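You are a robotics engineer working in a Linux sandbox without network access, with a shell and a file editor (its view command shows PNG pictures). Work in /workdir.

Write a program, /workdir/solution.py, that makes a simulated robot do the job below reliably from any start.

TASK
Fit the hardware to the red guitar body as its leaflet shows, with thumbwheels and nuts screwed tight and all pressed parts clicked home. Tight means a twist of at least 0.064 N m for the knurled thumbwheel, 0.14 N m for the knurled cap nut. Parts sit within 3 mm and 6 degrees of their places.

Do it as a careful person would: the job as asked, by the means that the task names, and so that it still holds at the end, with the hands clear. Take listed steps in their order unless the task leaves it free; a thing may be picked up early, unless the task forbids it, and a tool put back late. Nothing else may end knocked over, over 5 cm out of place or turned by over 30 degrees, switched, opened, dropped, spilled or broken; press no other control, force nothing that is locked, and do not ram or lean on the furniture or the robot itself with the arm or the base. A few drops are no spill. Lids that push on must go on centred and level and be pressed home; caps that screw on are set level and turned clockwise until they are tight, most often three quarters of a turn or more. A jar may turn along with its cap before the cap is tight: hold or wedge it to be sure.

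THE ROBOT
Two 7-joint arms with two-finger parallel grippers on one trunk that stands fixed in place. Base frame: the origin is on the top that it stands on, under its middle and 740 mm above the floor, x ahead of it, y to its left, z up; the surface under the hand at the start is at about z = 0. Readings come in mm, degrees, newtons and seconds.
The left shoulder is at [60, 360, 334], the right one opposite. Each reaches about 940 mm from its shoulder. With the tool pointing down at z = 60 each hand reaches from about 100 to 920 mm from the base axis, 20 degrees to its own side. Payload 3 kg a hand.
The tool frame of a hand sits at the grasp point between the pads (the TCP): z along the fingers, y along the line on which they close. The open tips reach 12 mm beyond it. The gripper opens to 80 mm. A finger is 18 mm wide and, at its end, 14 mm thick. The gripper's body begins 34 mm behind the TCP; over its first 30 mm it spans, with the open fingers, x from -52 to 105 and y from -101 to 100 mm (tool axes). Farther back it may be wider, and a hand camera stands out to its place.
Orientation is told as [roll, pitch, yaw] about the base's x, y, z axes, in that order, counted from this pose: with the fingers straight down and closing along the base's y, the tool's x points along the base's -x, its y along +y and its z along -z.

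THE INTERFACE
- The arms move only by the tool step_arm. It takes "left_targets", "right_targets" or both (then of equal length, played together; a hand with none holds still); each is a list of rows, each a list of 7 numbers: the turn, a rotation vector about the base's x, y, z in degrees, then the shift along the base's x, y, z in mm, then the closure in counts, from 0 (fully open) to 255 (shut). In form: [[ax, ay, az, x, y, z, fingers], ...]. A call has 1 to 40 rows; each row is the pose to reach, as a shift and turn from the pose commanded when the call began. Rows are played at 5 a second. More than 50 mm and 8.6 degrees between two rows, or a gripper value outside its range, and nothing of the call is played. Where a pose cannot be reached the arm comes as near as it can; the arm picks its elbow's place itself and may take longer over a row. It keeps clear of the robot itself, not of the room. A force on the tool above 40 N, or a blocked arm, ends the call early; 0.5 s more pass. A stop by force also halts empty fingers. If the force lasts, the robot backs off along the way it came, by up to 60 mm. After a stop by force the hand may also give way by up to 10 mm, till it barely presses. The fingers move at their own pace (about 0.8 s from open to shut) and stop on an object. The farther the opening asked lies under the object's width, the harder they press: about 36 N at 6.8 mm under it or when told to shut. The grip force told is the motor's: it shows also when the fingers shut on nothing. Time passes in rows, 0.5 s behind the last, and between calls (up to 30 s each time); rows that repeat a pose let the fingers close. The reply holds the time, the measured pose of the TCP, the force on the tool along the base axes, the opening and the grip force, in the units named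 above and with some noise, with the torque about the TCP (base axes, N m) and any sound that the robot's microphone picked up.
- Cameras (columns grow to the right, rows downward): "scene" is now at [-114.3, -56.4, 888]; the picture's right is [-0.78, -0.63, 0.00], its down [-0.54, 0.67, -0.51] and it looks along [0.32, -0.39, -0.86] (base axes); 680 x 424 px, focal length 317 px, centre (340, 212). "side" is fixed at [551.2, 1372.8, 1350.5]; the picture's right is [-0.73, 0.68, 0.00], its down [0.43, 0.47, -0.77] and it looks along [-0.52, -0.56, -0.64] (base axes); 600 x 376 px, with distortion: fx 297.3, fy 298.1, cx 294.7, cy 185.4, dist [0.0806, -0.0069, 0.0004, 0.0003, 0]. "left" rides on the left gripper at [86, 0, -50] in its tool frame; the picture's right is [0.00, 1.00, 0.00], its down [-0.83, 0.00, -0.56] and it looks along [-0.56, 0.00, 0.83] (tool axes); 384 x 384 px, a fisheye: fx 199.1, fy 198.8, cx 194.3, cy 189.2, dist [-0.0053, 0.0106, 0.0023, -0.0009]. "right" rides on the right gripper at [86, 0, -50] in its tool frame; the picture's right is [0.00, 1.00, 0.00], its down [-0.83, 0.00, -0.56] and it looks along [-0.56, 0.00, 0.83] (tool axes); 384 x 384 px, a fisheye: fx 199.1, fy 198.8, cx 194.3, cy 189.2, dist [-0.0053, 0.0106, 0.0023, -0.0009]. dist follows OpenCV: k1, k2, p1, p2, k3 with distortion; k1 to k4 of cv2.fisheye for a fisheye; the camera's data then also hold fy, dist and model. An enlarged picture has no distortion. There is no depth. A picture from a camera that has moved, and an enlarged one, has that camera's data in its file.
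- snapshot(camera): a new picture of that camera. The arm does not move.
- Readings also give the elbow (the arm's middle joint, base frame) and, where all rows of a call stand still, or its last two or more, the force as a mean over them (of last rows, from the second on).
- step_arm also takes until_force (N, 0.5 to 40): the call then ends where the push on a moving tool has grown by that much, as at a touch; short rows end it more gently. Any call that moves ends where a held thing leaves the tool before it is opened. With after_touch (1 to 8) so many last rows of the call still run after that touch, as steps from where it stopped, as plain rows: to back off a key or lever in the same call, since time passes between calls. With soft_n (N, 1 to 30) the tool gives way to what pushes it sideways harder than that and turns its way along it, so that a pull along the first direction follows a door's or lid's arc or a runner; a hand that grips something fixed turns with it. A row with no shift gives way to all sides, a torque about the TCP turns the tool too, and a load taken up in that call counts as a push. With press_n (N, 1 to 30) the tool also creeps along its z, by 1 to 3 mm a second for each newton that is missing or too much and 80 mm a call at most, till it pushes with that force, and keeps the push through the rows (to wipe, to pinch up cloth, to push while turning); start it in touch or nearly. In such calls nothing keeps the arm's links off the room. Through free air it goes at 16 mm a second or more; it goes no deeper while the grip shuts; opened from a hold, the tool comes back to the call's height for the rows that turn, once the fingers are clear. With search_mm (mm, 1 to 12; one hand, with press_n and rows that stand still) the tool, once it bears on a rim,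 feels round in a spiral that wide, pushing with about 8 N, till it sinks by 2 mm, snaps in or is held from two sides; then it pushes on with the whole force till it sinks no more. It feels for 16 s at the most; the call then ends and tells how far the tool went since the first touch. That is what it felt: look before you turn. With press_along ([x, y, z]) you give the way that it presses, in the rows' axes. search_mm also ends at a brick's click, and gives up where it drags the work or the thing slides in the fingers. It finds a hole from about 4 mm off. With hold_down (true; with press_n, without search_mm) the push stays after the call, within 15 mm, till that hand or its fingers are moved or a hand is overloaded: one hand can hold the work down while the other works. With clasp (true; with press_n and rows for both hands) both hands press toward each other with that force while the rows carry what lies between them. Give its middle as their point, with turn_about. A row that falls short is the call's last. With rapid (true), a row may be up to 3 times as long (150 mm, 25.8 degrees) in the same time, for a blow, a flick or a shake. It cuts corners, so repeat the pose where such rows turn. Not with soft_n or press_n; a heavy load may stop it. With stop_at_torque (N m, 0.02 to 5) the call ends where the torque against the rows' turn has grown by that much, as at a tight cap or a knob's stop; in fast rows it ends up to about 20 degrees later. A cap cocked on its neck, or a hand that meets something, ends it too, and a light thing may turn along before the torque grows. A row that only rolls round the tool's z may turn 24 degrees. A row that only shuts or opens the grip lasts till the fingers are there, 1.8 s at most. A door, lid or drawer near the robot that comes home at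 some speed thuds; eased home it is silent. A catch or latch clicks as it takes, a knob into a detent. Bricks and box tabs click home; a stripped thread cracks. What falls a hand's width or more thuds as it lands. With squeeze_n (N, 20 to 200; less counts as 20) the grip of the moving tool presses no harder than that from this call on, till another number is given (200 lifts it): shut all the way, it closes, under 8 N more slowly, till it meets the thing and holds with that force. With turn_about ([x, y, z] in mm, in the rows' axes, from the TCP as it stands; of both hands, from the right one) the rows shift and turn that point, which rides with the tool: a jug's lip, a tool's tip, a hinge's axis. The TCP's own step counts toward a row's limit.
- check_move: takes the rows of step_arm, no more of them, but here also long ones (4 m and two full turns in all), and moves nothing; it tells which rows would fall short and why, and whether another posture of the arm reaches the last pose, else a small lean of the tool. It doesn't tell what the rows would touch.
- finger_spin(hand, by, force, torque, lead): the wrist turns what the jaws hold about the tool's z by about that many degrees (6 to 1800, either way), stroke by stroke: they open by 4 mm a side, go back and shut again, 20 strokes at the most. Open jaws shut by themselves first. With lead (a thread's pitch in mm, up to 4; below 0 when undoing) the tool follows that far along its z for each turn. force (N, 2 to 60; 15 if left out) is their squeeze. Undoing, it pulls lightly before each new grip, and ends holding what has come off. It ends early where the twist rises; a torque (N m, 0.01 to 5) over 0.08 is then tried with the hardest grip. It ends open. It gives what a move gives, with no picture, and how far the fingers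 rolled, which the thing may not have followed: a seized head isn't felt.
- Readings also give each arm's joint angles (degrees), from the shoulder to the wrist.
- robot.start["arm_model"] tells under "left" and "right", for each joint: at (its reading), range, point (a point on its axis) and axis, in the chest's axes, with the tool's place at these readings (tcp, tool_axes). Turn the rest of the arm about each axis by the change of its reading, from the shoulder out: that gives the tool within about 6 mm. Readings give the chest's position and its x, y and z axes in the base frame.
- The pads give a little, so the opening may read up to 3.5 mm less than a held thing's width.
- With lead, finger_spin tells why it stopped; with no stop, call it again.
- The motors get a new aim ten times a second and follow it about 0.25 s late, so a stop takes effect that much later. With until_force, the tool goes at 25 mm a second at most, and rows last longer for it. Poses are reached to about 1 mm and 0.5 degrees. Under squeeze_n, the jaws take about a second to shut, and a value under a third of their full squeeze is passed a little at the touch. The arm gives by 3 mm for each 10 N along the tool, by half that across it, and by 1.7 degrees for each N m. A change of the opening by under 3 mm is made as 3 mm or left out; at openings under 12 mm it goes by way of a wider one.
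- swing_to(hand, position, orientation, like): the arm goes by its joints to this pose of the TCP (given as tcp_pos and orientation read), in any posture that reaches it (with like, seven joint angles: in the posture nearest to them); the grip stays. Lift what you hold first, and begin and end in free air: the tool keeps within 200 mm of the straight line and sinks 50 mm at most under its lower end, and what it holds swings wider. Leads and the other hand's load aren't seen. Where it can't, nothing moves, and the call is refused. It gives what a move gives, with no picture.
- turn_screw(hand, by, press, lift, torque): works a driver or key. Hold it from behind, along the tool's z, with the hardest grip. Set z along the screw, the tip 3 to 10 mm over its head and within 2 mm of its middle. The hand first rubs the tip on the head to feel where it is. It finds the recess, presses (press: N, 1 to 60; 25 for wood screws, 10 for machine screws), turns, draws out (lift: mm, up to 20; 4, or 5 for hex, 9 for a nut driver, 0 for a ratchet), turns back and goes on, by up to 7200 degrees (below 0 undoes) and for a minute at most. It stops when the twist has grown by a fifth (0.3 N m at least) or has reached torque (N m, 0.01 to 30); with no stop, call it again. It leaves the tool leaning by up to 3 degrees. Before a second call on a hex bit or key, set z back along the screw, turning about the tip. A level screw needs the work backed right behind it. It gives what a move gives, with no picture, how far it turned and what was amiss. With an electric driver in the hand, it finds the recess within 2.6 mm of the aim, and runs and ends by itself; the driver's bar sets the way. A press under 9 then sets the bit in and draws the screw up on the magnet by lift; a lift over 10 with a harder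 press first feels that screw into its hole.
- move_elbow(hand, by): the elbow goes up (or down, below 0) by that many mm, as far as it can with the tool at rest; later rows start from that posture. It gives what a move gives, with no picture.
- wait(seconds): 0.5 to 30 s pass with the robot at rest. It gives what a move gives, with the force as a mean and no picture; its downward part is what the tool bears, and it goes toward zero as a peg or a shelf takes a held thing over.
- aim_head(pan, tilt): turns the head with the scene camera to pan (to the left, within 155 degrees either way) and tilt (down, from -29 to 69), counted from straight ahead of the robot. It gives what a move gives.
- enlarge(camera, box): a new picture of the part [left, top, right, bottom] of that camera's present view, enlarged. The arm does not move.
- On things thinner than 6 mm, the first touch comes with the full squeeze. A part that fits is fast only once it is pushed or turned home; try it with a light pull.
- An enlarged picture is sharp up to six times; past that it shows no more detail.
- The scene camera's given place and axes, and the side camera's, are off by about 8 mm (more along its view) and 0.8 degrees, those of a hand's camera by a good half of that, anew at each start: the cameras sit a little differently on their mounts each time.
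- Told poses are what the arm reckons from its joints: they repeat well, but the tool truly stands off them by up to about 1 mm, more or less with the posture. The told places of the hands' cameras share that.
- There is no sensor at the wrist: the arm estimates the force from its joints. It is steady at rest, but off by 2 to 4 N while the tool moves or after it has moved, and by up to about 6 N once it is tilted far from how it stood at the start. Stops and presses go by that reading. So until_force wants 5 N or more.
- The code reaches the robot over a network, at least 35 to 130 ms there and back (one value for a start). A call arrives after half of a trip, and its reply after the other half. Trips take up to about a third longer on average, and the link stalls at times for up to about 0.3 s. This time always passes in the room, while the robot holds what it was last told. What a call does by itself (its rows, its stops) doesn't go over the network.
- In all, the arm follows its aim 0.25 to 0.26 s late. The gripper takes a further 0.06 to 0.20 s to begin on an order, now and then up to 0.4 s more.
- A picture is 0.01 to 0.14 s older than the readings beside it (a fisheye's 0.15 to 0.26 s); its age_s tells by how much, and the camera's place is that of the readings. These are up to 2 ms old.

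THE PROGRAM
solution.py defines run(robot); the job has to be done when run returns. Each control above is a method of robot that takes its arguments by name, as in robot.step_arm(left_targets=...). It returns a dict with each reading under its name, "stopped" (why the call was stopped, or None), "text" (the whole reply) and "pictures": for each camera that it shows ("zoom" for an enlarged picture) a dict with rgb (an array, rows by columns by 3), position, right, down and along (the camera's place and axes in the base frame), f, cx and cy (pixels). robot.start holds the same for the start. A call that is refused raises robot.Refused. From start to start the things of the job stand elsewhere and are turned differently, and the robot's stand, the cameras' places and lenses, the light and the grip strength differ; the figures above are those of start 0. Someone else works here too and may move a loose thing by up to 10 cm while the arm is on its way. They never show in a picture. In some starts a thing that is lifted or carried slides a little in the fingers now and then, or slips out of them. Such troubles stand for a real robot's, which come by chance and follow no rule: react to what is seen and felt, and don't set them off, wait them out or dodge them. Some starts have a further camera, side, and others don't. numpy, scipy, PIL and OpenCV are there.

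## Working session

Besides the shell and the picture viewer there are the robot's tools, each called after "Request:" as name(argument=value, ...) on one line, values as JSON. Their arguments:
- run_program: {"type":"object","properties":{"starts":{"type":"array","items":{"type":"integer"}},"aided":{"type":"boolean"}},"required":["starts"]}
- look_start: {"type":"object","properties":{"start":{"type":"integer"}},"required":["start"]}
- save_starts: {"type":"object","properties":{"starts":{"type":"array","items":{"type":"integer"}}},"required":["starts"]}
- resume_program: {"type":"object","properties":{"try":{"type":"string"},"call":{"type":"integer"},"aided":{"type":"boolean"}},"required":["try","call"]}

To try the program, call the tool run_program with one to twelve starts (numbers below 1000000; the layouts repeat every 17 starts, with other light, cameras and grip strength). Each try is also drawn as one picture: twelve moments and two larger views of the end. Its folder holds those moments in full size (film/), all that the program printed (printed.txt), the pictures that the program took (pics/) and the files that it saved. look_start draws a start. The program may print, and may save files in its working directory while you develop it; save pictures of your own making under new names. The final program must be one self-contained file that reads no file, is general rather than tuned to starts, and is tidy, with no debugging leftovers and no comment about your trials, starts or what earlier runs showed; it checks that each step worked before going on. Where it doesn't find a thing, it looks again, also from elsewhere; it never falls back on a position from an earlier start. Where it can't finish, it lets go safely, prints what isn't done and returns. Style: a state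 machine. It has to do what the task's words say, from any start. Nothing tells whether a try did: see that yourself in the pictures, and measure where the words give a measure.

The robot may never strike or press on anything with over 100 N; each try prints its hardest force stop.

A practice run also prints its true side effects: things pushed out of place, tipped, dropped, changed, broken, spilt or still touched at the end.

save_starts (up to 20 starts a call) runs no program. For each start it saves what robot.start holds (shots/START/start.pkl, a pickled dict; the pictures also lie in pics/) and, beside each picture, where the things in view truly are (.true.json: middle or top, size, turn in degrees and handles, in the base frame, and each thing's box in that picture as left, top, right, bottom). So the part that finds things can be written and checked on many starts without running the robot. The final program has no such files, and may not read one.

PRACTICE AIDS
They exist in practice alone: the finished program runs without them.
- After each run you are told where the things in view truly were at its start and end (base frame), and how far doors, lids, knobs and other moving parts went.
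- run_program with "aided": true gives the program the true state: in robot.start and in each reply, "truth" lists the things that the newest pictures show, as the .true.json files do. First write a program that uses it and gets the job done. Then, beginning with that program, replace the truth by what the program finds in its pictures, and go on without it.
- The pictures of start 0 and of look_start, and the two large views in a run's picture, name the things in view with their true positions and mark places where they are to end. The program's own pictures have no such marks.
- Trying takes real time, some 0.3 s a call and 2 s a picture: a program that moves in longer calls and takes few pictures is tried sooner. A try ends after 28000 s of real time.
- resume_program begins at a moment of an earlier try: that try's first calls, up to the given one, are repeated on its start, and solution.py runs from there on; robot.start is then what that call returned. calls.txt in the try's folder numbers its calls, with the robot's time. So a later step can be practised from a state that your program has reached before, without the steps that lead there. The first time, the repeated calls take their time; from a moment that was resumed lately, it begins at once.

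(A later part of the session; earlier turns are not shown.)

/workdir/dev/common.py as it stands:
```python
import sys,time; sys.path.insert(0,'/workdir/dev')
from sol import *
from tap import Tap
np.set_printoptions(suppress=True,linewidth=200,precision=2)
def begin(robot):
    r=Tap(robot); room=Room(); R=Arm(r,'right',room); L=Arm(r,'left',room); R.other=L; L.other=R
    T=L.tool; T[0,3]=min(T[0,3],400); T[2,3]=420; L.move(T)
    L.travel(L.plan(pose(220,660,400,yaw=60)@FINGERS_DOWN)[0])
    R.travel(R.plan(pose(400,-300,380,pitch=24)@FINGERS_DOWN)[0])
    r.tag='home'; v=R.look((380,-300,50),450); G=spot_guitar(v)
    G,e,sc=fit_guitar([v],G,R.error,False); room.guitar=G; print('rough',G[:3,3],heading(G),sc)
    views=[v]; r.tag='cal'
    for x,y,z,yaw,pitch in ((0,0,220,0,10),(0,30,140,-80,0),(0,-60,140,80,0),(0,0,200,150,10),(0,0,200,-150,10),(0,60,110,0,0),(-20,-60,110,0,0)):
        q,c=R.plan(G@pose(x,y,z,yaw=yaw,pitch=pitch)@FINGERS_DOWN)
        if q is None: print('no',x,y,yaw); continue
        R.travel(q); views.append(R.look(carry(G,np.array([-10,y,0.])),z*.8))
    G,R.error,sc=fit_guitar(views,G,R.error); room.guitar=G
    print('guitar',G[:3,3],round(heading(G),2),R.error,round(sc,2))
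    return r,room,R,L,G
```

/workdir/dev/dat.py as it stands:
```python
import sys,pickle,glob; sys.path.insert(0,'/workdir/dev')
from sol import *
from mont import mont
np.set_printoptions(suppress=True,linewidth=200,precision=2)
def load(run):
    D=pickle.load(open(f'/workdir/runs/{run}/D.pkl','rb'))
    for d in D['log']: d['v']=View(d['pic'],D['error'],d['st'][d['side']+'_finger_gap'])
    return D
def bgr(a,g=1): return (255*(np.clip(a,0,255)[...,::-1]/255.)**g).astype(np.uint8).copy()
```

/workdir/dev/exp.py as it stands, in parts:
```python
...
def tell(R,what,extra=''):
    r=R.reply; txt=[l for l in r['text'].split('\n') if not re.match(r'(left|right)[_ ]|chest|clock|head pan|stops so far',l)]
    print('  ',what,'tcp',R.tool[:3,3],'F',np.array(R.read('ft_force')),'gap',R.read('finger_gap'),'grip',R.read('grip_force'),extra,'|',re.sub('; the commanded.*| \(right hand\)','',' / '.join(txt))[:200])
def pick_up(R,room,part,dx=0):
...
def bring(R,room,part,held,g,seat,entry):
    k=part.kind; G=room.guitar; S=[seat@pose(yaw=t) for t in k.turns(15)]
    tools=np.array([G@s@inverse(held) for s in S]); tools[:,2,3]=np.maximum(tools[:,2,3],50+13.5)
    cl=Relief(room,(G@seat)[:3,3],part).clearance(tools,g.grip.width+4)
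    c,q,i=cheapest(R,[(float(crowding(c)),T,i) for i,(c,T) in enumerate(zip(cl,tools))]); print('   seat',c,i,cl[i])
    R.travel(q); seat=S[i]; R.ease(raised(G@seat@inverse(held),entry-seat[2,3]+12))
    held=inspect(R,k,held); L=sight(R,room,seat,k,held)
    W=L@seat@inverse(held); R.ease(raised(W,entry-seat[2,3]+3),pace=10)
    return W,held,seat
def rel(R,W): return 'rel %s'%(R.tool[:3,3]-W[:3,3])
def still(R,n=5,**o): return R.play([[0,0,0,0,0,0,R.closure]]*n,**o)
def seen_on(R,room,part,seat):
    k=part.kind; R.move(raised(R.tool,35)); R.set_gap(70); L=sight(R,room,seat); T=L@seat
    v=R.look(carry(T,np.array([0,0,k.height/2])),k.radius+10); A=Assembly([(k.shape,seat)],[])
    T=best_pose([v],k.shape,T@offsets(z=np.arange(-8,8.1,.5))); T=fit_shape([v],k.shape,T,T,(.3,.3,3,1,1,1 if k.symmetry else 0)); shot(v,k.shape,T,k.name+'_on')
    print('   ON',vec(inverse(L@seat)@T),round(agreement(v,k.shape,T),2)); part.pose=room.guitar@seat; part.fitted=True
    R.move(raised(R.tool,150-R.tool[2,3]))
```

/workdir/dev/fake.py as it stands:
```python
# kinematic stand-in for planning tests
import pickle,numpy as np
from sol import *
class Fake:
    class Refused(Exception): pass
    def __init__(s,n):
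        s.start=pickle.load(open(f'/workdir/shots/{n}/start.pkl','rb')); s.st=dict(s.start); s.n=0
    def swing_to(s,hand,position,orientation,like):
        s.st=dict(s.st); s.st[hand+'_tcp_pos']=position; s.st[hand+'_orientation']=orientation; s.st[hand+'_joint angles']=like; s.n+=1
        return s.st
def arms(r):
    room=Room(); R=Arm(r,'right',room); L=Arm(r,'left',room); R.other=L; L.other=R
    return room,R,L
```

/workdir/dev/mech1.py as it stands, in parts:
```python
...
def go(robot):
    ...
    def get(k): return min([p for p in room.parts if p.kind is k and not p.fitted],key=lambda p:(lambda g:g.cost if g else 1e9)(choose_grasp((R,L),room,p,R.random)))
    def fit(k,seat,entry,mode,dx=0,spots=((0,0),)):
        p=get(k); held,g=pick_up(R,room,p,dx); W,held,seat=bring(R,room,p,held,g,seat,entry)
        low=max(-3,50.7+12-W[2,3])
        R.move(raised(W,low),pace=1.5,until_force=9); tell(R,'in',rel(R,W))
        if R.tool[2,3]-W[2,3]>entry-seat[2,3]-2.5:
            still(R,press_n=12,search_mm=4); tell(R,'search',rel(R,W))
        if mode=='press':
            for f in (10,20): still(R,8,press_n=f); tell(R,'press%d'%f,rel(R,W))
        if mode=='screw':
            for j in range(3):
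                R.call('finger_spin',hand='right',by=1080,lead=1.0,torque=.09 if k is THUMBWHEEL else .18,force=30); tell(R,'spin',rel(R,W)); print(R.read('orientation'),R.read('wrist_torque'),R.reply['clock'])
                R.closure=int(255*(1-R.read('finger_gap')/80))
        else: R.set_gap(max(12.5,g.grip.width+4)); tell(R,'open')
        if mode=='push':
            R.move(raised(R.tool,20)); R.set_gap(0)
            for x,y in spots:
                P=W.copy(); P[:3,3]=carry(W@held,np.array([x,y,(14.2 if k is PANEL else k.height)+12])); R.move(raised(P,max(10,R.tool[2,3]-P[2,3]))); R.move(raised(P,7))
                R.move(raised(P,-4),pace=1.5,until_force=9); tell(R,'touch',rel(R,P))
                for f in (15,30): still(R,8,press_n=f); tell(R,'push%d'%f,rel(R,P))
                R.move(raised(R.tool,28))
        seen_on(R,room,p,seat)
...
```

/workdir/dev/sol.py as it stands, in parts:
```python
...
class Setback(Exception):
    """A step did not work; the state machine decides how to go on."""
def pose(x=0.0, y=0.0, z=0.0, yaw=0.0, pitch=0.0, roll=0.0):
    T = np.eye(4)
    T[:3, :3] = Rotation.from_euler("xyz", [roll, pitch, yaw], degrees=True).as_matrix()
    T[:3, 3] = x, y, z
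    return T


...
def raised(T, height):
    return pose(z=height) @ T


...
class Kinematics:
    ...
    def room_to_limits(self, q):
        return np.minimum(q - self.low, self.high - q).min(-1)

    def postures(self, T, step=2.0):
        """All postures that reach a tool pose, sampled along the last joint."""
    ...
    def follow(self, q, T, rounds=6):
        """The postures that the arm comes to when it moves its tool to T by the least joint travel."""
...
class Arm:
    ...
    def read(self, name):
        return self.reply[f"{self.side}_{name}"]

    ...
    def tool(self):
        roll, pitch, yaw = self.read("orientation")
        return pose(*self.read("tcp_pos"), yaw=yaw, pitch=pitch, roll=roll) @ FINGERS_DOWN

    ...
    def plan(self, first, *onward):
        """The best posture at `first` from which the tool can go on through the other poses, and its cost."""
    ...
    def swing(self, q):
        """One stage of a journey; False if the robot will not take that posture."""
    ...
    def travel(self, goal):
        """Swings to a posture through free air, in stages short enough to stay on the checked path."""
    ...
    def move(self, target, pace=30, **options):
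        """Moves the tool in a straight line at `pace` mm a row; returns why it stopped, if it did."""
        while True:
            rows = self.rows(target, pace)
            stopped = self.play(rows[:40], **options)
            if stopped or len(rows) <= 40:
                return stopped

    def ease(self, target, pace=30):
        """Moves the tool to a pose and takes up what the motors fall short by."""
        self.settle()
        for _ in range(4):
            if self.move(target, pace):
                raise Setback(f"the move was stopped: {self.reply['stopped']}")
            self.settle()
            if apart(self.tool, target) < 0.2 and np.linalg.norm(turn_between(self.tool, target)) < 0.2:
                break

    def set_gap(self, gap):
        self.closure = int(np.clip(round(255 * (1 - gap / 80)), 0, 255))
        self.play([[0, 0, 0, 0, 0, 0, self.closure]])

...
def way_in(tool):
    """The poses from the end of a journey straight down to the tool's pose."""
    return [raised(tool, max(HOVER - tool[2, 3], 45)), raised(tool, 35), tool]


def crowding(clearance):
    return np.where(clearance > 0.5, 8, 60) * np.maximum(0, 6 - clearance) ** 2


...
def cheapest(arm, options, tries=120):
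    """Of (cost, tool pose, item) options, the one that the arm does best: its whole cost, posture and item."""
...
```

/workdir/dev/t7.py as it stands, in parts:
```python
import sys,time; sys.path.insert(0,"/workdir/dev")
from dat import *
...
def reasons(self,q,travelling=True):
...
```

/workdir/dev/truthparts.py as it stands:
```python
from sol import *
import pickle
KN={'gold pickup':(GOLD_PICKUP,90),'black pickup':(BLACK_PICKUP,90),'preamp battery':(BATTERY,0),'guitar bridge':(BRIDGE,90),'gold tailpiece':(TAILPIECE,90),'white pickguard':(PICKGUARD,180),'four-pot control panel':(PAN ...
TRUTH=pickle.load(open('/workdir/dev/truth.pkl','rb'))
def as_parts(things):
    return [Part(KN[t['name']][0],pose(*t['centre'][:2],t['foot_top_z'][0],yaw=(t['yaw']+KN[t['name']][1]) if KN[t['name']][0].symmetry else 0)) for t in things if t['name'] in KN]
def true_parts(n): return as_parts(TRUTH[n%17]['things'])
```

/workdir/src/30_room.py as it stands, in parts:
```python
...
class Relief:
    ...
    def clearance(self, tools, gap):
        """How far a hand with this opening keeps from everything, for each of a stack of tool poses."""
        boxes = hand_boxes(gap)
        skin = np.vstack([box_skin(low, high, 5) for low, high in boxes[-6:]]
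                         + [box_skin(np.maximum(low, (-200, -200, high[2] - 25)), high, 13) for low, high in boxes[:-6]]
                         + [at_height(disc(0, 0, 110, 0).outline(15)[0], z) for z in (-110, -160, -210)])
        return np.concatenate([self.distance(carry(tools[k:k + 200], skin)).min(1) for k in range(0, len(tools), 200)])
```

```bash
cd /workdir && sed -i "s/re.sub('; the commanded/re.sub(r'; the commanded/" dev/exp.py; cat runs/019_start*/log.txt | grep -c "^ok"; cat runs/019_start*/log.txt | grep "^REF" | cut -c1-250 | head -60; cat runs/019_start*/log.txt | grep "^ok" | grep -v "dq [0-2] " | head -20
```

```text
314
REF [ 140.    5. -115.  163.  -99.  -28.  -53.] [73. -3.] [ 73. -16.] dq 61 sink 0 it found no way there; nothing moved
REF [  98.  -20.  -43.  170.  150.  -28. -182.] [-4. 52.] [-4. 52.] dq 34 sink 0 it found no way there; nothing moved
REF [ -23.  -20.   35.  171. -155.  -27.   25.] [-3. 47.] [-3.  9.] dq 49 sink 2 it found no way there; nothing moved
REF [  -9.  -22.   40.  172. -150.  -28. -170.] [-9. 42.] [-27.  42.] dq 117 sink 0 it found no way there; nothing moved
REF [ 33. -95. -71. 172. -51. 113. -14.] [ -0. -13.] [ -4. -13.] dq 36 sink 0 it found no way there; nothing moved
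REF [  91.  -75.  -66.  172.  -64.   78. -125.] [ 54. -24.] [ 54. -24.] dq 37 sink 0 it found no way there; nothing moved
REF [ -49.  -18.   32.  170. -159.  -26.   37.] [-3. 52.] [-3. 24.] dq 43 sink 0 it found no way there; nothing moved
REF [ -54.  -22.   52.  169. -144.  -30.    4.] [-0. 43.] [-0. 43.] dq 35 sink 0 it found no way there; nothing moved
REF [  -8.  -12.   49.  168.  -95.  -27. -169.] [ 53. -11.] [  5. -11.] dq 64 sink 1 it found no way there; nothing moved
REF [  93.  -20.  -33.  172.  156.  -27. -197.] [-4. 48.] [-4. 48.] dq 61 sink 0 it found no way there; nothing moved
REF [-68. -23.  49. 170. -87.  -6. -93.] [ 65. -28.] [ 65. -32.] dq 74 sink 0 it found no way there; nothing moved
REF [  93.  -17.  -51.  166.  151.  -28. -206.] [ 1. 62.] [-0. 62.] dq 44 sink 0 it found no way there; nothing moved
REF [ -69.  -16.   34.  168. -160.  -26. -119.] [-13.  57.] [-13.  36.] dq 47 sink 1 it found no way there; nothing moved
REF [ -35.  -27.   47.  172.  -52.    5. -142.] [ 71. -31.] [ 62. -31.] dq 47 sink 0 it found no way there; nothing moved
REF [ 33. -69. -63. 170. -43.  93. -68.] [ 9. 17.] [ 9. 17.] dq 38 sink 0 it found no way there; nothing moved
REF [-157.   16.  146.  168.  160.  -26.   34.] [14. 57.] [-6. 57.] dq 89 sink 0 it found no way there; nothing moved
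REF [ -12.  -16.   33.  168. -160.  -26.   64.] [-15.  57.] [-19.  -5.] dq 65 sink 1 it found no way there; nothing moved
REF [ -70.  -19.   49.  168. -149.  -29.   37.] [-15.  51.] [-18.  -5.] dq 53 sink 0 it found no way there; nothing moved
REF [  79.  -16.  -38.  168.  157.  -27. -200.] [11. 57.] [11. 54.] dq 52 sink 3 it found no way there; nothing moved
ok  [ 64. -94. -87. 157. -68. 109. -89.] [122.  22.] [57. 22.] dq 4 sink 0 
ok  [  85.  -38.  -66.  164.   91.    3. -107.] [87. 68.] [87. 68.] dq 3 sink 0 
ok  [ 129.   -2. -102.  164.  -39.  -29.  -67.] [90. 19.] [78. 19.] dq 6 sink 0 
ok  [ 97. -28. -73. 167. -35.  27.  -6.] [72. 26.] [72. 21.] dq 3 sink 1 
ok  [ 72. -55. -52. 171. -33.  82.  55.] [48. 41.] [48. 32.] dq 4 sink 0 
ok  [ 54. -88. -73. 165. -53. 108.  82.] [41. 11.] [39. 11.] dq 6 sink 0 
ok  [ 75. -33. -67. 163.  97.   3. -94.] [86. 70.] [86. 68.] dq 4 sink 0 
ok  [  83.  -17.  -66.  162.  147.  -30. -152.] [24. 73.] [24. 69.] dq 4 sink 7 
ok  [  73.  -18.  -62.  161.   91.   -2. -166.] [100.  73.] [23. 71.] dq 4 sink 4 
ok  [ 55. -59. -84. 158. -54.  81.  76.] [110.  33.] [89. 33.] dq 5 sink 0 
ok  [ 24. -48. -50. 171. -45.  54. 103.] [70. 26.] [70. 26.] dq 3 sink 0 
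ok  [ 40. -47. -66. 158. -36.  79. 109.] [79. 76.] [72. 34.] dq 4 sink 0 
ok  [ -46.  -17.   58.  161. -130.  -18.   24.] [42. 49.] [42.  9.] dq 3 sink 0 
ok  [ -75.  -13.  100.  150. -155.  -31.   70.] [ 43. 100.] [36. 44.] dq 6 sink 3 
ok  [ -47.  -18.   41.  164. -100.    4.   82.] [90. 20.] [90. 13.] dq 4 sink 0 
ok  [ -73.  -15.   49.  165. -155.  -27.  112.] [10. 65.] [10. 26.] dq 12 sink 3 
ok  [ 46. -67. -42. 161. -41.  89.  77.] [80. 75.] [80. 74.] dq 3 sink 0 
ok  [ 87. -88. -74. 160. -67. 100. 112.] [79. 16.] [75. 16.] dq 6 sink 0 
ok  [ 61. -85. -87. 155. -65. 102.  10.] [123.  36.] [63. -2.] dq 4 sink 0 
ok  [  58.  -31.  -69.  159.   98.    3. -112.] [101.  78.] [101.  78.] dq 4 sink 0 
```

```bash
cd /workdir && python3 - <<'E'
import pickle,glob,numpy as np
np.set_printoptions(precision=0,suppress=True,linewidth=200)
S=[s for f in glob.glob('runs/019_start*/S.pkl') for s in pickle.load(open(f,'rb'))]
ok=[s for s in S if not s['err']]
print('accepted with low outer clearance'); 
for s in sorted(ok,key=lambda s:s['fs'][3])[:16]: print(s['q'],s['fs'][3:],'got',s['got']-s['q'])
print('low link5')
for s in sorted(ok,key=lambda s:s['fs'][4])[:10]: print(s['q'],s['fs'][3:],'got',s['got']-s['q'])
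print('J4 max',sorted([s['got'][3] for s in ok])[-8:],'J6 min',sorted([s['got'][5] for s in ok])[:8])
E
```

```text
accepted with low outer clearance
[ -37.  -17.   68.  161. -148.  -30.   73.] [-6. 67.] got [-2. -1.  1.  0.  3. -1. -3.]
[-122.   13.  112.  159.  160.  -28.  -53.] [-6. 79.] got [-0. -0. -0. -0.  1. -0. -2.]
[ -18.  -18.   42.  169. -153.  -28. -200.] [ 5. 53.] got [ 3.  1. -2. -0. -3.  1.  4.]
[ 114.   17. -106.  159. -147.  -30. -152.] [ 5. 68.] got [-0.  0.  0.  0.  1. -0. -1.]
[   6.  -18.   33.  170. -158.  -27. -164.] [ 6. 53.] got [ 2.  1. -2. -0. -1.  0.  2.]
[ -50.  -18.   29.  170. -160.  -26.  -38.] [ 8. 51.] got [-1.  0.  1. -0.  0. -0. -0.]
[ -73.  -15.   49.  165. -155.  -27.  112.] [10. 65.] got [-10.  -5.   7.   2.  10.  -2. -13.]
[ -43.  -11.   68.  158. -157.  -28.   37.] [11. 81.] got [-1. -1.  1.  0.  2. -0. -2.]
[ 15. -77. -36. 171. -26.  95. -47.] [12. 49.] got [-1.  1.  1.  0.  1. -1. -1.]
[  93.  -21.  -59.  166.  143.  -30. -113.] [13. 63.] got [ 1. -1. -1.  0. -2. -1.  2.]
[ -48.  -10.   82.  154. -158.  -29.   67.] [14. 89.] got [ 1. -1. -1.  0.  1. -0. -2.]
[ 55. -68. -37. 169. -29.  94. -12.] [16. 56.] got [-3.  2.  2.  0.  2. -2. -2.]
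[ 38. -74. -32. 170. -24.  97. -44.] [18. 53.] got [-1.  1.  1.  0.  1. -1. -1.]
[ -28.  -16.   61.  163. -153.  -29.  -52.] [19. 64.] got [ 1. -0. -1.  0.  0. -0.  0.]
[ -14.  -11.    5.  165. -161.  -27.  -73.] [19. 65.] got [ 1.  0. -1. -0. -0. -0.  1.]
[ -50.  -20.   63.  164. -143.  -31. -188.] [21. 50.] got [ 3.  2. -2. -0. -3.  1.  3.]
low link5
[ 98. -52. -72. 172. -59.  63.  28.] [ 51. -23.] got [-2.  4.  3.  0.  3. -3. -2.]
[  60.  -74.  -65.  172.  -63.   77. -200.] [ 54. -23.] got [-1.  3.  1.  0.  1. -2. -1.]
[ 43. -86. -72. 167. -72.  90.  34.] [ 68. -20.] got [-2.  5.  1.  0.  2. -5. -2.]
[ 61. -93. -87. 164. -68. 109.  13.] [ 73. -13.] got [-0.  6.  1.  0.  2. -5. -2.]
[  65.  -74.  -66.  170.  -60.   82. -163.] [ 63. -13.] got [ 0.  1.  0.  0.  0. -0.  0.]
[-34. -10.  49. 166. -96. -27.  40.] [66. -5.] got [ 2.  0. -2.  0.  1.  0. -1.]
[  54.  -62.  -61.  171.  -57.   67. -140.] [63. -5.] got [-1.  2.  1.  0.  2. -1. -1.]
[  92.  -85.  -68.  172.  -49.  105. -134.] [37. -5.] got [-0.  1.  0. -0.  0. -1. -1.]
[ 34. -64. -43. 166. -95.  60. -59.] [107.  -3.] got [-3.  3.  2. -0.  2. -3.  0.]
[  66.  -80.  -67.  170.  -53.   96. -168.] [62. -3.] got [-1.  3.  1.  0.  1. -2. -2.]
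J4 max [np.float64(171.8), np.float64(171.9), np.float64(171.9), np.float64(172.0), np.float64(172.1), np.float64(172.1), np.float64(172.2), np.float64(172.2)] J6 min [np.float64(-32.9), np.float64(-32.6), np.float64(-32.0), np.float64(-31.9), np.float64(-31.2), np.float64(-31.0), np.float64(-30.9), np.float64(-30.9)]
```

```bash
cd /workdir && cat > dev/t10.py <<'E'
import sys,time; sys.path.insert(0,"/workdir/dev")
from t7 import *
r=Fake(5); room,R,L=arms(r); room.guitar=TRUTH[5]['G']
def put(A,T): q=A.plan(T@FINGERS_DOWN)[0]; A.swing(q)
put(L,pose(220,660,400,yaw=60)); put(R,pose(330,-400,720))
for rad in (200,215,228,245):
  for z in (70,140):
    T=pose(60+rad,-360,z,yaw=20)@FINGERS_DOWN; Q=R.kinematics.postures(T,1); f=reasons(R,Q,False); sl=R.kinematics.room_to_limits(Q); sc=np.minimum(f[:,[0,3,4]].min(1),sl*6)
    print(rad,z,len(Q),[ (Q[k].round().astype(int).tolist(),f[k,[0,3,4]].round().astype(int).tolist()) for k in (np.argsort(-sc)[:1].tolist()+[np.argmax(np.where(abs(Q[:,1])>50,sc,-99))])] if len(Q) else '')
T=pose(302,-419,63,yaw=-90)@FINGERS_DOWN
for yaw in (0,180):
    q,c=R.plan(*way_in(T@pose(yaw=yaw))); print(yaw,q,c,reasons(R,q[None]) if q is not None else '')
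E
python3 dev/t10.py
```

```text
200 70 230 [([-58, 14, 77, 169, 119, -16, -122], [154, 29, 52]), ([-20, 9, 27, 161, 161, -12, -175], [154, 29, 75])]
200 140 64 [([-120, 12, 128, 162, 159, -27, -172], [219, 30, 72]), ([-124, 11, 132, 162, 162, -27, -176], [224, 34, 73])]
215 70 244 [([-57, 17, 74, 167, 117, -18, -122], [154, 44, 59]), ([-19, 10, 25, 158, 162, -14, -176], [154, 44, 81])]
215 140 52 [([-110, 11, 118, 159, 158, -28, -172], [215, 37, 78]), ([-114, 10, 121, 159, 161, -27, -176], [217, 40, 79])]
228 70 228 [([-57, 20, 73, 164, 115, -21, -122], [154, 56, 65]), ([-18, 11, 24, 156, 161, -15, -176], [154, 56, 86])]
228 140 42 [([-101, 10, 109, 157, 159, -28, -173], [205, 46, 84]), ([-104, 9, 110, 157, 162, -28, -177], [207, 47, 84])]
245 70 208 [([-49, 19, 63, 159, 124, -21, -133], [154, 73, 78]), ([-17, 13, 23, 153, 161, -16, -177], [154, 73, 93])]
245 140 34 [([-88, 10, 95, 154, 160, -29, -175], [191, 61, 91]), ([-88, 9, 95, 153, 161, -29, -177], [191, 61, 91])]
0 [  71.    9.  -91.  153. -160.  -29. -128.] 275.452911725346 [[141.  40. 409.  19.  93.]]
180 [  71.    9.  -91.  153. -160.  -29.   52.] 274.941367217451 [[141.  40. 409.  19.  93.]]
```

```bash
cd /workdir && cat > dev/t10.py <<'E'
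import sys,time; sys.path.insert(0,"/workdir/dev")
from t7 import *
r=Fake(0); room,R,L=arms(r); room.guitar=TRUTH[0]['G']
def put(A,T): q=A.plan(T@FINGERS_DOWN)[0]; A.swing(q)
put(L,pose(220,660,400,yaw=60)); put(R,pose(400,-300,250))
def best(path):
    Q=R.kinematics.postures(path[0],1.5)
    if not len(Q): return '   -    '
    sc=np.minimum(R.clearance(Q),4*R.kinematics.room_to_limits(Q)); q=Q
    for T in path[1:]:
        q,ok=R.kinematics.follow(q,T); sc=np.minimum(sc,np.where(ok,np.minimum(R.clearance(q,False),4*R.kinematics.room_to_limits(q)),-99))
    k=sc.argmax(); return '%3d/%4d'%(sc[k],Q[k][4])
print('        straight140 straight115  out12    in12   shift60 shift60+out12')
for z in (15,65):
  for rad in (135,160,185,210,230,250,270):
    T=pose(60+rad,-360,z,yaw=20)@FINGERS_DOWN; o=[]
    for h,ln,sh in ((140,0,0),(115,0,0),(140,12,0),(140,-12,0),(140,0,60),(140,12,60)):
        H=pose(60+rad+sh,-360,h,pitch=ln)@pose(yaw=20)@FINGERS_DOWN; o.append(best([H,raised(T,35),T]))
    print(z,rad,'  '.join(o))
E
python3 dev/t10.py
```

```text
        straight140 straight115  out12    in12   shift60 shift60+out12
15 135    -         -         -         -      -99/ 160     -    
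15 160 -99/ 159  -99/ 157     -         -      -99/ 161     -    
15 185 -99/ 158  -99/ 161     -         -      -99/ 161  -35/  53
15 210 -99/ 161  -99/ 161     -      -99/ 149   12/ 159  -30/  52
15 230 -99/ 160   14/ 142  -51/ -74  -99/ 147    8/ 161  -13/  49
15 250  13/ 155   14/-135  -34/  53  -99/ 150   -9/  60   -3/  49
15 270  12/ 159   14/-139  -10/  -2  -99/ 152    8/  57   15/  47
65 135    -         -         -         -      -43/-145     -    
65 160 -18/ 143  -18/ 144     -         -      -18/ 147     -    
65 185   1/ 151    1/ 124     -         -        1/ 160  -56/  57
65 210  21/ 156   15/ 129     -      -99/ 141   12/ 159  -36/  52
65 230  19/ 158   14/ 131  -83/  67    8/ 120    8/ 161  -22/  51
65 250  16/ 159   14/-135  -12/  47   21/ 122   -9/  60   -8/  49
65 270  12/ 159   14/-139   -2/  46   15/ 128    3/  57    4/  47
```

```bash
cd /workdir && cat >> dev/t10.py <<'E'
for rad in (160,210):
  T=pose(60+rad,-360,140,yaw=20)@FINGERS_DOWN; Q=R.kinematics.postures(T,1.5); c=np.minimum(R.clearance(Q),4*R.kinematics.room_to_limits(Q)); q=Q[[c.argmax()]]
  for z in range(140,0,-15):
    T[2,3]=z; q,ok=R.kinematics.follow(q,T); P=R.kinematics.postures(T,1.5); f=np.minimum(R.clearance(P,False),4*R.kinematics.room_to_limits(P)) if len(P) else [0]
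    print(rad,z,q[0],ok,reasons(R,q,False)[0,[3,4]],'best',P[np.argmax(f)] if len(P) else None,round(max(f)))
E
python3 dev/t10.py | tail -20
```

```text
160 140 [-140.   16.  149.  169.  161.  -26. -173.] [ True] [ 4. 55.] best [-140.   16.  149.  169.  161.  -26. -173.] 4
160 125 [-138.   12.  147.  169.  162.  -22. -175.] [ True] [ 1. 56.] best [-136.   12.  145.  169.  161.  -22. -173.] 1
160 110 [-136.    8.  143.  168.  165.  -18. -178.] [ True] [ 1. 56.] best [-129.    9.  138.  169.  161.  -19. -173.] 1
160 95 [-132.    3.  136.  168.  172.  -15. -188.] [ True] [-4. 58.] best [-111.    6.  120.  169.  161.  -15. -173.] -15
160 80 [-134.   -2.  130.  167.  189.  -11. -214.] [ True] [-8. 49.] best [ 115.   -4. -106.  168.  161.  -11. -173.] -12
160 65 [-153.   -6.  139.  169.  208.   -8. -241.] [ True] [-9. 20.] best [ 137.   -6. -118.  172.  138.   -7. -138.] -9
160 50 [-185.   -7.  165.  171.  220.   -3. -259.] [ True] [-9. 23.] best [   9.    7.   13.  172.  136.   -2. -134.] -9
160 35 [-201.  -12.  182.  169.  215.    1. -254.] [ True] [-15.  55.] best [  40.   11.  -14.  172.  133.    4. -128.] -15
160 20 [-205.  -16.  187.  167.  212.    4. -250.] [ True] [-21.  59.] best [  57.   17.  -28.  172.  132.   11. -122.] -21
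160 5 [-208.  -20.  190.  166.  210.    7. -248.] [ True] [-24.  63.] best [-109.  -25.  144.  172.  130.   19. -114.] -24
210 140 [-113.   12.  121.  160.  158.  -28. -172.] [ True] [34. 76.] best [-113.   12.  121.  160.  158.  -28. -172.] 22
210 125 [-105.    7.  111.  160.  163.  -24. -178.] [ True] [30. 77.] best [-100.   10.  108.  160.  157.  -25. -170.] 28
210 110 [ -76.    4.   80.  159.  169.  -20. -185.] [ True] [31. 78.] best [ -83.    8.   91.  160.  157.  -21. -170.] 28
210 95 [ -60.    8.   68.  160.  156.  -18. -169.] [ True] [40. 76.] best [ 118.   -9. -108.  161.  153.  -19. -166.] 38
210 80 [ -48.   10.   59.  161.  146.  -16. -156.] [ True] [39. 73.] best [ -59.   13.   73.  164.  133.  -17. -140.] 39
210 65 [ -35.   12.   49.  163.  137.  -13. -144.] [ True] [39. 70.] best [ -40.   12.   55.  164.  131.  -13. -137.] 39
210 50 [ -18.   12.   35.  164.  128.   -9. -131.] [ True] [35. 66.] best [ -19.   12.   37.  165.  125.   -9. -128.] 35
210 35 [   6.   14.   13.  165.  125.   -4. -126.] [ True] [29. 66.] best [  13.   13.    8.  167.  118.   -2. -118.] 29
210 20 [  18.   17.    0.  162.  131.   -0. -132.] [ True] [26. 71.] best [  42.   17.  -18.  166.  118.    6. -113.] 26
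210 5 [  24.   21.   -5.  161.  135.    3. -136.] [ True] [24. 75.] best [-104.  -29.  136.  168.  115.   22. -101.] 24
```

```bash
cd /workdir
cat > dev/tap.py <<'E'
# wraps the robot: logs calls, keeps every picture with the truth beside it
import pickle,time,re,numpy as np
def short(v):
    if isinstance(v,list) and v and isinstance(v[0],list): return '%dx%s'%(len(v),np.round(v[-1],1).tolist())
    return str(np.round(v,1).tolist()) if isinstance(v,(list,float)) else str(v)
class Tap:
    def __init__(s,robot,keep=True):
        s.r=robot; s.start=robot.start; s.Refused=robot.Refused; s.log=[]; s.tag=''; s.last=robot.start; s.f=open('tap.txt','w',buffering=1); s.n=0; s.keep=keep
    def __getattr__(s,name):
        f=getattr(s.r,name)
        def call(**k):
            a=' '.join('%s=%s'%(x.replace('_targets',''),short(y)) for x,y in k.items() if x not in('position','orientation','hand'))
            side=k.get('hand') or k.get('camera') or ('left' if 'left_targets' in k else 'right')
            try: r=f(**k)
            except s.r.Refused as e: s.f.write('   REFUSED %s %s: %s\n'%(name,a,e)); raise
            s.n+=1
            if 'clock' in r and 'right_tcp_pos' in r:
                s.last=r; txt=' / '.join(l for l in r['text'].split('\n') if not re.match(r'(left|right)[_ ]|chest|clock|head pan|stops so far',l))
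                s.f.write('%d %.0fs %s %s -> %s F%s gap%s q%s %s\n'%(s.n,r['clock'],name,a,r[side+'_tcp_pos'],r[side+'_ft_force'],r[side+'_finger_gap'],np.round(r[side+'_joint angles']).astype(int).tolist(),re.sub(r'; the commanded.*| \((right|left) hand\)','',txt)[:240]))
            else: s.f.write('%d %s %s %s\n'%(s.n,name,a,r['text'][:300].replace('\n',' / ') if name=='check_move' else ''))
            if name in('enlarge','snapshot') and s.keep:
                s.log.append(dict(tag=s.tag,side=k['camera'],pic=list(r['pictures'].values())[0],truth=r.get('truth'),st={a:b for a,b in s.last.items() if a not in('pictures','arm_model','truth')}))
            return r
        return call
    def save(s,**extra): pickle.dump(dict(log=s.log,**extra),open('D.pkl','wb'))
E
python3 - <<'E'
s=open('/workdir/dev/exp.py').read()
s=s.replace('''    c,q,i=cheapest(R,[(float(crowding(c)),T,i) for i,(c,T) in enumerate(zip(cl,tools))]); print('   seat',c,i,cl[i])
    R.travel(q); seat=S[i];''','''    for _ in range(4):
        c,q,i=cheapest(R,[(float(crowding(c)),T,i) for i,(c,T) in enumerate(zip(cl,tools))]); print('   seat',c,i,cl[i],q)
        try: R.travel(q); break
        except Setback as e: print(e)
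    else: raise Setback('no')
    seat=S[i];''')
open('/workdir/dev/exp.py','w').write(s)
s=open('/workdir/dev/mech1.py').read()
a=s.index("        if mode=='screw'"); 
s=s[:a]+'''        if mode=='hard':
            for f in (15,30,30): still(R,8,press_n=f); tell(R,'press%d'%f,rel(R,W))
            R.move(raised(R.tool,8),pace=1); tell(R,'pull',rel(R,W)); still(R,8,press_n=30); tell(R,'press',rel(R,W))
        if mode=='screw':
            R.set_gap(g.grip.width+8); C=R.tool.copy(); C[:2,3]=(W@held)[:2,3]; R.ease(C); tell(R,'centred',rel(R,W))
            for j in range(3):
                R.call('finger_spin',hand='right',by=1800,lead=1.0,torque=.09 if k is THUMBWHEEL else .18,force=20); tell(R,'spin',rel(R,W)); print(R.read('orientation'),R.read('wrist_torque'),R.reply['clock'])
                R.closure=int(255*(1-R.read('finger_gap')/80))
                if R.reply['stopped']: break
        else: R.set_gap(max(12.5,g.grip.width+4)); tell(R,'open')
        if mode=='push':
            R.move(raised(R.tool,20))
            for x,y,yaw,gap in spots:
                R.set_gap(gap)
                P=W@held@pose(x,y,k.height+12,yaw=yaw)@FINGERS_DOWN
                if P[:3,0]@R.tool[:3,0]<-.1 : P=P@pose(yaw=180)
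                if abs(P[:3,0]@R.tool[:3,0])<.5 and R.kinematics.room_to_limits(R.kinematics.follow([R.joints],P,12)[0])[0]<5: P=P@pose(yaw=180)
                R.move(raised(P,max(10,R.tool[2,3]-P[2,3]))); R.ease(raised(P,7))
                R.move(raised(P,-4),pace=1.5,until_force=9); tell(R,'touch',rel(R,P))
                for f in (15,30): still(R,10,press_n=f); tell(R,'push%d'%f,rel(R,P))
                R.move(raised(R.tool,28))
        seen_on(R,room,p,seat)
    if N%17==13:
        fit(BATTERY,pose(-78,78,-14,yaw=-90),0,'push',spots=((0,0,0,0),)); fit(PICKGUARD,pose(-78.3,79.4,5,yaw=90.55),10,'push',spots=((0,-13,90,74),(40.5,-13,0,8),(-40.5,-13,0,8)))
    if N%17==9:
        fit(BLACK_PICKUP,pose(0,0,-11),0,'lie'); fit(RING,pose(0,0,0),8.6,'push',spots=((0,0,90,76),)); fit(PICKGUARD,pose(-78.3,79.4,5,yaw=90.55),10,'hard')
    if N%17==5:
        fit(PANEL,pose(-92,-66,-12,yaw=90),0,'hard'); fit(KNOB,pose(-92,-47,4.7),17.5,'hard'); fit(KNOB,pose(-92,-85,4.7),17.5,'press',1.5)
    if N%17==3:
        fit(THUMBWHEEL,pose(-37,-44,3.2),21,'screw',1.5); fit(PANEL,pose(-92,-66,-12,yaw=90),0,'hard'); fit(KNOB,pose(-92,-9,4.7),17.5,'hard')
'''
open('/workdir/solution.py','w').write(s)
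E
```

```text
(no output)
```

Request:
run_program(starts=[13,9,5,3])

```text
start 13: the program ran to its end; ended at 226 s after 179 calls; force stops 0; side effects: none; picture: runs/020_start13/film.png
truly, at the start (base frame, mm): gold pickup middle [266.0, -86.0, 10.0], turned 67.0 degrees; black pickup middle [226.0, -176.0, 10.0], turned -2.0 degrees; preamp battery middle [344.0, -276.0, 9.0], turned -51.0 degrees; guitar bridge middle [142.0, -544.0, 8.0], turned -34.0 degrees; gold tailpiece middle [197.0, -780.0, 7.0], turned -101.0 degrees; cream pickup ring middle [466.0, -86.0, 18.0], turned -83.0 degrees; cream pickup ring middle [477.0, -169.0, 18.0], turned -83.0 degrees; white pickguard middle [566.0, -114.0, 16.0], turned -83.0 degrees; four-pot control panel middle [215.0, -874.0, 15.0], turned 176.0 degrees; black control knob middle [301.0, -708.0, 9.0], turned -147.0 degrees; black control knob middle [614.0, -730.0, 9.0], turned -30.0 degrees; black control knob middle [562.0, -825.0, 9.0], turned -117.0 degrees; black control knob middle [410.0, -751.0, 9.0], turned -109.0 degrees; toggle switch middle [361.0, -723.0, 19.0], turned 101.0 degrees; gold output jack middle [623.0, -781.0, 13.0], turned 134.0 degrees; knurled thumbwheel middle [76.0, -685.0, 4.0], turned 123.0 degrees
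truly, at the end (base frame, mm): gold pickup middle [266.0, -86.0, 10.0], turned 67.0 degrees; black pickup middle [226.0, -176.0, 10.0], turned -2.0 degrees; preamp battery middle [301.0, -418.0, 43.0], turned -90.0 degrees; guitar bridge middle [142.0, -544.0, 8.0], turned -34.0 degrees; gold tailpiece middle [197.0, -780.0, 7.0], turned -101.0 degrees; cream pickup ring middle [466.0, -86.0, 18.0], turned -83.0 degrees; cream pickup ring middle [477.0, -169.0, 18.0], turned -83.0 degrees; white pickguard middle [562.0, -114.0, 16.0], turned -67.0 degrees; four-pot control panel middle [215.0, -874.0, 15.0], turned 176.0 degrees; black control knob middle [562.0, -825.0, 9.0], turned -117.0 degrees; knurled thumbwheel middle [76.0, -685.0, 4.0], turned 123.0 degrees; knurled cap nut middle [433.0, -289.0, 8.0], turned -135.0 degrees; knurled thumbwheel middle [211.0, -454.0, 4.0], turned 126.0 degrees; knurled cap nut middle [374.0, -52.0, 8.0], turned -148.0 degrees; guitar body leaflet middle [643.0, -475.0, 183.0], turned -90.0 degrees; bass tuner middle [280.0, 673.0, 25.0], turned -90.0 degrees

start 9: the program ran to its end; ended at 224 s after 187 calls; force stops 1, the hardest at 42 N; side effects: none; picture: runs/020_start9/film.png
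truly, at the start (base frame, mm): gold pickup middle [188.0, 61.0, 10.0], turned -107.0 degrees; black pickup middle [98.0, -106.0, 10.0], turned -132.0 degrees; preamp battery middle [611.0, -16.0, 9.0], turned -142.0 degrees; guitar bridge middle [279.0, -632.0, 8.0], turned -95.0 degrees; gold tailpiece middle [285.0, -690.0, 7.0], turned -90.0 degrees; cream pickup ring middle [385.0, -8.0, 18.0], turned -90.0 degrees; cream pickup ring middle [385.0, -92.0, 18.0], turned -90.0 degrees; white pickguard middle [481.0, -48.0, 16.0], turned -90.0 degrees; four-pot control panel middle [283.0, -762.0, 15.0], turned 22.0 degrees; black control knob middle [147.0, -542.0, 9.0], turned 2.0 degrees; black control knob middle [581.0, -643.0, 9.0], turned 132.0 degrees; black control knob middle [541.0, -637.0, 9.0], turned -91.0 degrees; black control knob middle [511.0, -587.0, 9.0], turned 18.0 degrees; toggle switch middle [197.0, -584.0, 19.0], turned -97.0 degrees; gold output jack middle [507.0, -751.0, 13.0], turned 160.0 degrees; knurled thumbwheel middle [231.0, -310.0, 4.0], turned 169.0 degrees
truly, at the end (base frame, mm): gold pickup middle [188.0, 61.0, 10.0], turned -107.0 degrees; black pickup middle [380.0, -398.0, 48.0], turned 90.0 degrees; preamp battery middle [611.0, -16.0, 9.0], turned -142.0 degrees; gold tailpiece middle [285.0, -690.0, 7.0], turned -90.0 degrees; cream pickup ring middle [385.0, -8.0, 18.0], turned -90.0 degrees; cream pickup ring middle [380.0, -397.0, 54.0], turned -90.0 degrees; white pickguard middle [301.0, -317.0, 57.0], turned -90.0 degrees; four-pot control panel middle [283.0, -762.0, 15.0], turned 22.0 degrees; black control knob middle [147.0, -542.0, 9.0], turned 2.0 degrees; black control knob middle [541.0, -637.0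, 9.0], turned -91.0 degrees; black control knob middle [511.0, -587.0, 9.0], turned 18.0 degrees; knurled thumbwheel middle [231.0, -310.0, 4.0], turned 169.0 degrees; knurled cap nut middle [507.0, -183.0, 8.0], turned -154.0 degrees; knurled cap nut middle [288.0, -200.0, 8.0], turned -125.0 degrees; guitar body leaflet middle [643.0, -375.0, 183.0], turned -90.0 degrees; ribbed parts board middle [430.0, -50.0, 7.0], turned -90.0 degrees

start 5: the program ran to its end; ended at 199 s after 175 calls; force stops 4, the hardest at 46 N; side effects: gb knob2 is still touched; picture: runs/020_start5/film.png
truly, at the start (base frame, mm): gold pickup middle [153.0, 92.0, 10.0], turned -156.0 degrees; black pickup middle [403.0, 199.0, 10.0], turned -14.0 degrees; preamp battery middle [177.0, -64.0, 9.0], turned 112.0 degrees; guitar bridge middle [213.0, -434.0, 8.0], turned 180.0 degrees; gold tailpiece middle [186.0, -603.0, 7.0], turned 102.0 degrees; cream pickup ring middle [345.0, 48.0, 18.0], turned -99.0 degrees; cream pickup ring middle [332.0, -35.0, 18.0], turned -99.0 degrees; white pickguard middle [434.0, -7.0, 16.0], turned -99.0 degrees; four-pot control panel middle [298.0, -666.0, 15.0], turned 5.0 degrees; black control knob middle [505.0, -578.0, 9.0], turned 64.0 degrees; black control knob middle [255.0, -477.0, 9.0], turned -66.0 degrees; black control knob middle [346.0, -564.0, 9.0], turned -165.0 degrees; black control knob middle [313.0, -519.0, 9.0], turned -145.0 degrees; toggle switch middle [599.0, -600.0, 19.0], turned -151.0 degrees; gold output jack middle [537.0, -682.0, 13.0], turned -108.0 degrees; knurled thumbwheel middle [521.0, -536.0, 4.0], turned 100.0 degrees
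truly, at the end (base frame, mm): gold pickup middle [153.0, 92.0, 10.0], turned -156.0 degrees; black pickup middle [403.0, 199.0, 10.0], turned -14.0 degrees; preamp battery middle [177.0, -64.0, 9.0], turned 112.0 degrees; guitar bridge middle [213.0, -434.0, 8.0], turned 180.0 degrees; gold tailpiece middle [186.0, -603.0, 7.0], turned 102.0 degrees; cream pickup ring middle [345.0, 48.0, 18.0], turned -99.0 degrees; cream pickup ring middle [332.0, -35.0, 18.0], turned -99.0 degrees; white pickguard middle [434.0, -7.0, 16.0], turned -99.0 degrees; four-pot control panel middle [288.0, -363.0, 52.0], turned -90.0 degrees; black control knob middle [288.0, -344.0, 64.0], turned -67.0 degrees; black control knob middle [597.0, -297.0, 237.0], turned 88.0 degrees; toggle switch middle [599.0, -600.0, 19.0], turned -151.0 degrees; gold output jack middle [537.0, -682.0, 13.0], turned -108.0 degrees; knurled thumbwheel middle [521.0, -536.0, 4.0], turned 100.0 degrees; knurled cap nut middle [555.0, -16.0, 8.0], turned -98.0 degrees; knurled thumbwheel middle [210.0, -317.0, 4.0], turned -90.0 degrees

start 3: the program ran to its end; ended at 259 s after 174 calls; force stops 3, the hardest at 41 N; side effects: gb panel is still touched; gb knob0 is still touched; picture: runs/020_start3/film.png
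truly, at the start (base frame, mm): gold pickup middle [246.0, 20.0, 10.0], turned -166.0 degrees; black pickup middle [201.0, -203.0, 10.0], turned -35.0 degrees; preamp battery middle [184.0, -397.0, 9.0], turned -84.0 degrees; guitar bridge middle [266.0, -704.0, 8.0], turned -83.0 degrees; gold tailpiece middle [156.0, -602.0, 7.0], turned -12.0 degrees; cream pickup ring middle [363.0, 16.0, 18.0], turned -77.0 degrees; cream pickup ring middle [382.0, -66.0, 18.0], turned -77.0 degrees; white pickguard middle [466.0, -2.0, 16.0], turned -77.0 degrees; four-pot control panel middle [320.0, -760.0, 15.0], turned 0.0 degrees; black control knob middle [549.0, -700.0, 9.0], turned -26.0 degrees; black control knob middle [343.0, -806.0, 9.0], turned 12.0 degrees; toggle switch middle [532.0, -632.0, 19.0], turned 19.0 degrees; gold output jack middle [361.0, -605.0, 13.0], turned 59.0 degrees; knurled thumbwheel middle [408.0, -629.0, 4.0], turned -126.0 degrees; knurled cap nut middle [437.0, -179.0, 8.0], turned 83.0 degrees; knurled cap nut middle [572.0, 1.0, 8.0], turned 77.0 degrees
truly, at the end (base frame, mm): gold pickup middle [246.0, 20.0, 10.0], turned -166.0 degrees; black pickup middle [201.0, -203.0, 10.0], turned -35.0 degrees; preamp battery middle [184.0, -397.0, 9.0], turned -84.0 degrees; guitar bridge middle [266.0, -704.0, 8.0], turned -83.0 degrees; gold tailpiece middle [156.0, -602.0, 7.0], turned -12.0 degrees; cream pickup ring middle [363.0, 16.0, 18.0], turned -77.0 degrees; cream pickup ring middle [382.0, -66.0, 18.0], turned -77.0 degrees; white pickguard middle [466.0, -2.0, 16.0], turned -77.0 degrees; four-pot control panel middle [286.0, -442.0, 65.0], turned 111.0 degrees; black control knob middle [289.0, -406.0, 85.0], turned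 36.0 degrees; toggle switch middle [532.0, -632.0, 19.0], turned 19.0 degrees; knurled thumbwheel middle [343.0, -441.0, 60.0], turned -120.0 degrees; knurled cap nut middle [437.0, -179.0, 8.0], turned 83.0 degrees; knurled cap nut middle [572.0, 1.0, 8.0], turned 77.0 degrees; guitar body leaflet middle [643.0, -375.0, 183.0], turned -90.0 degrees; switch holder middle [466.0, -724.0, 11.0], turned -84.0 degrees
```

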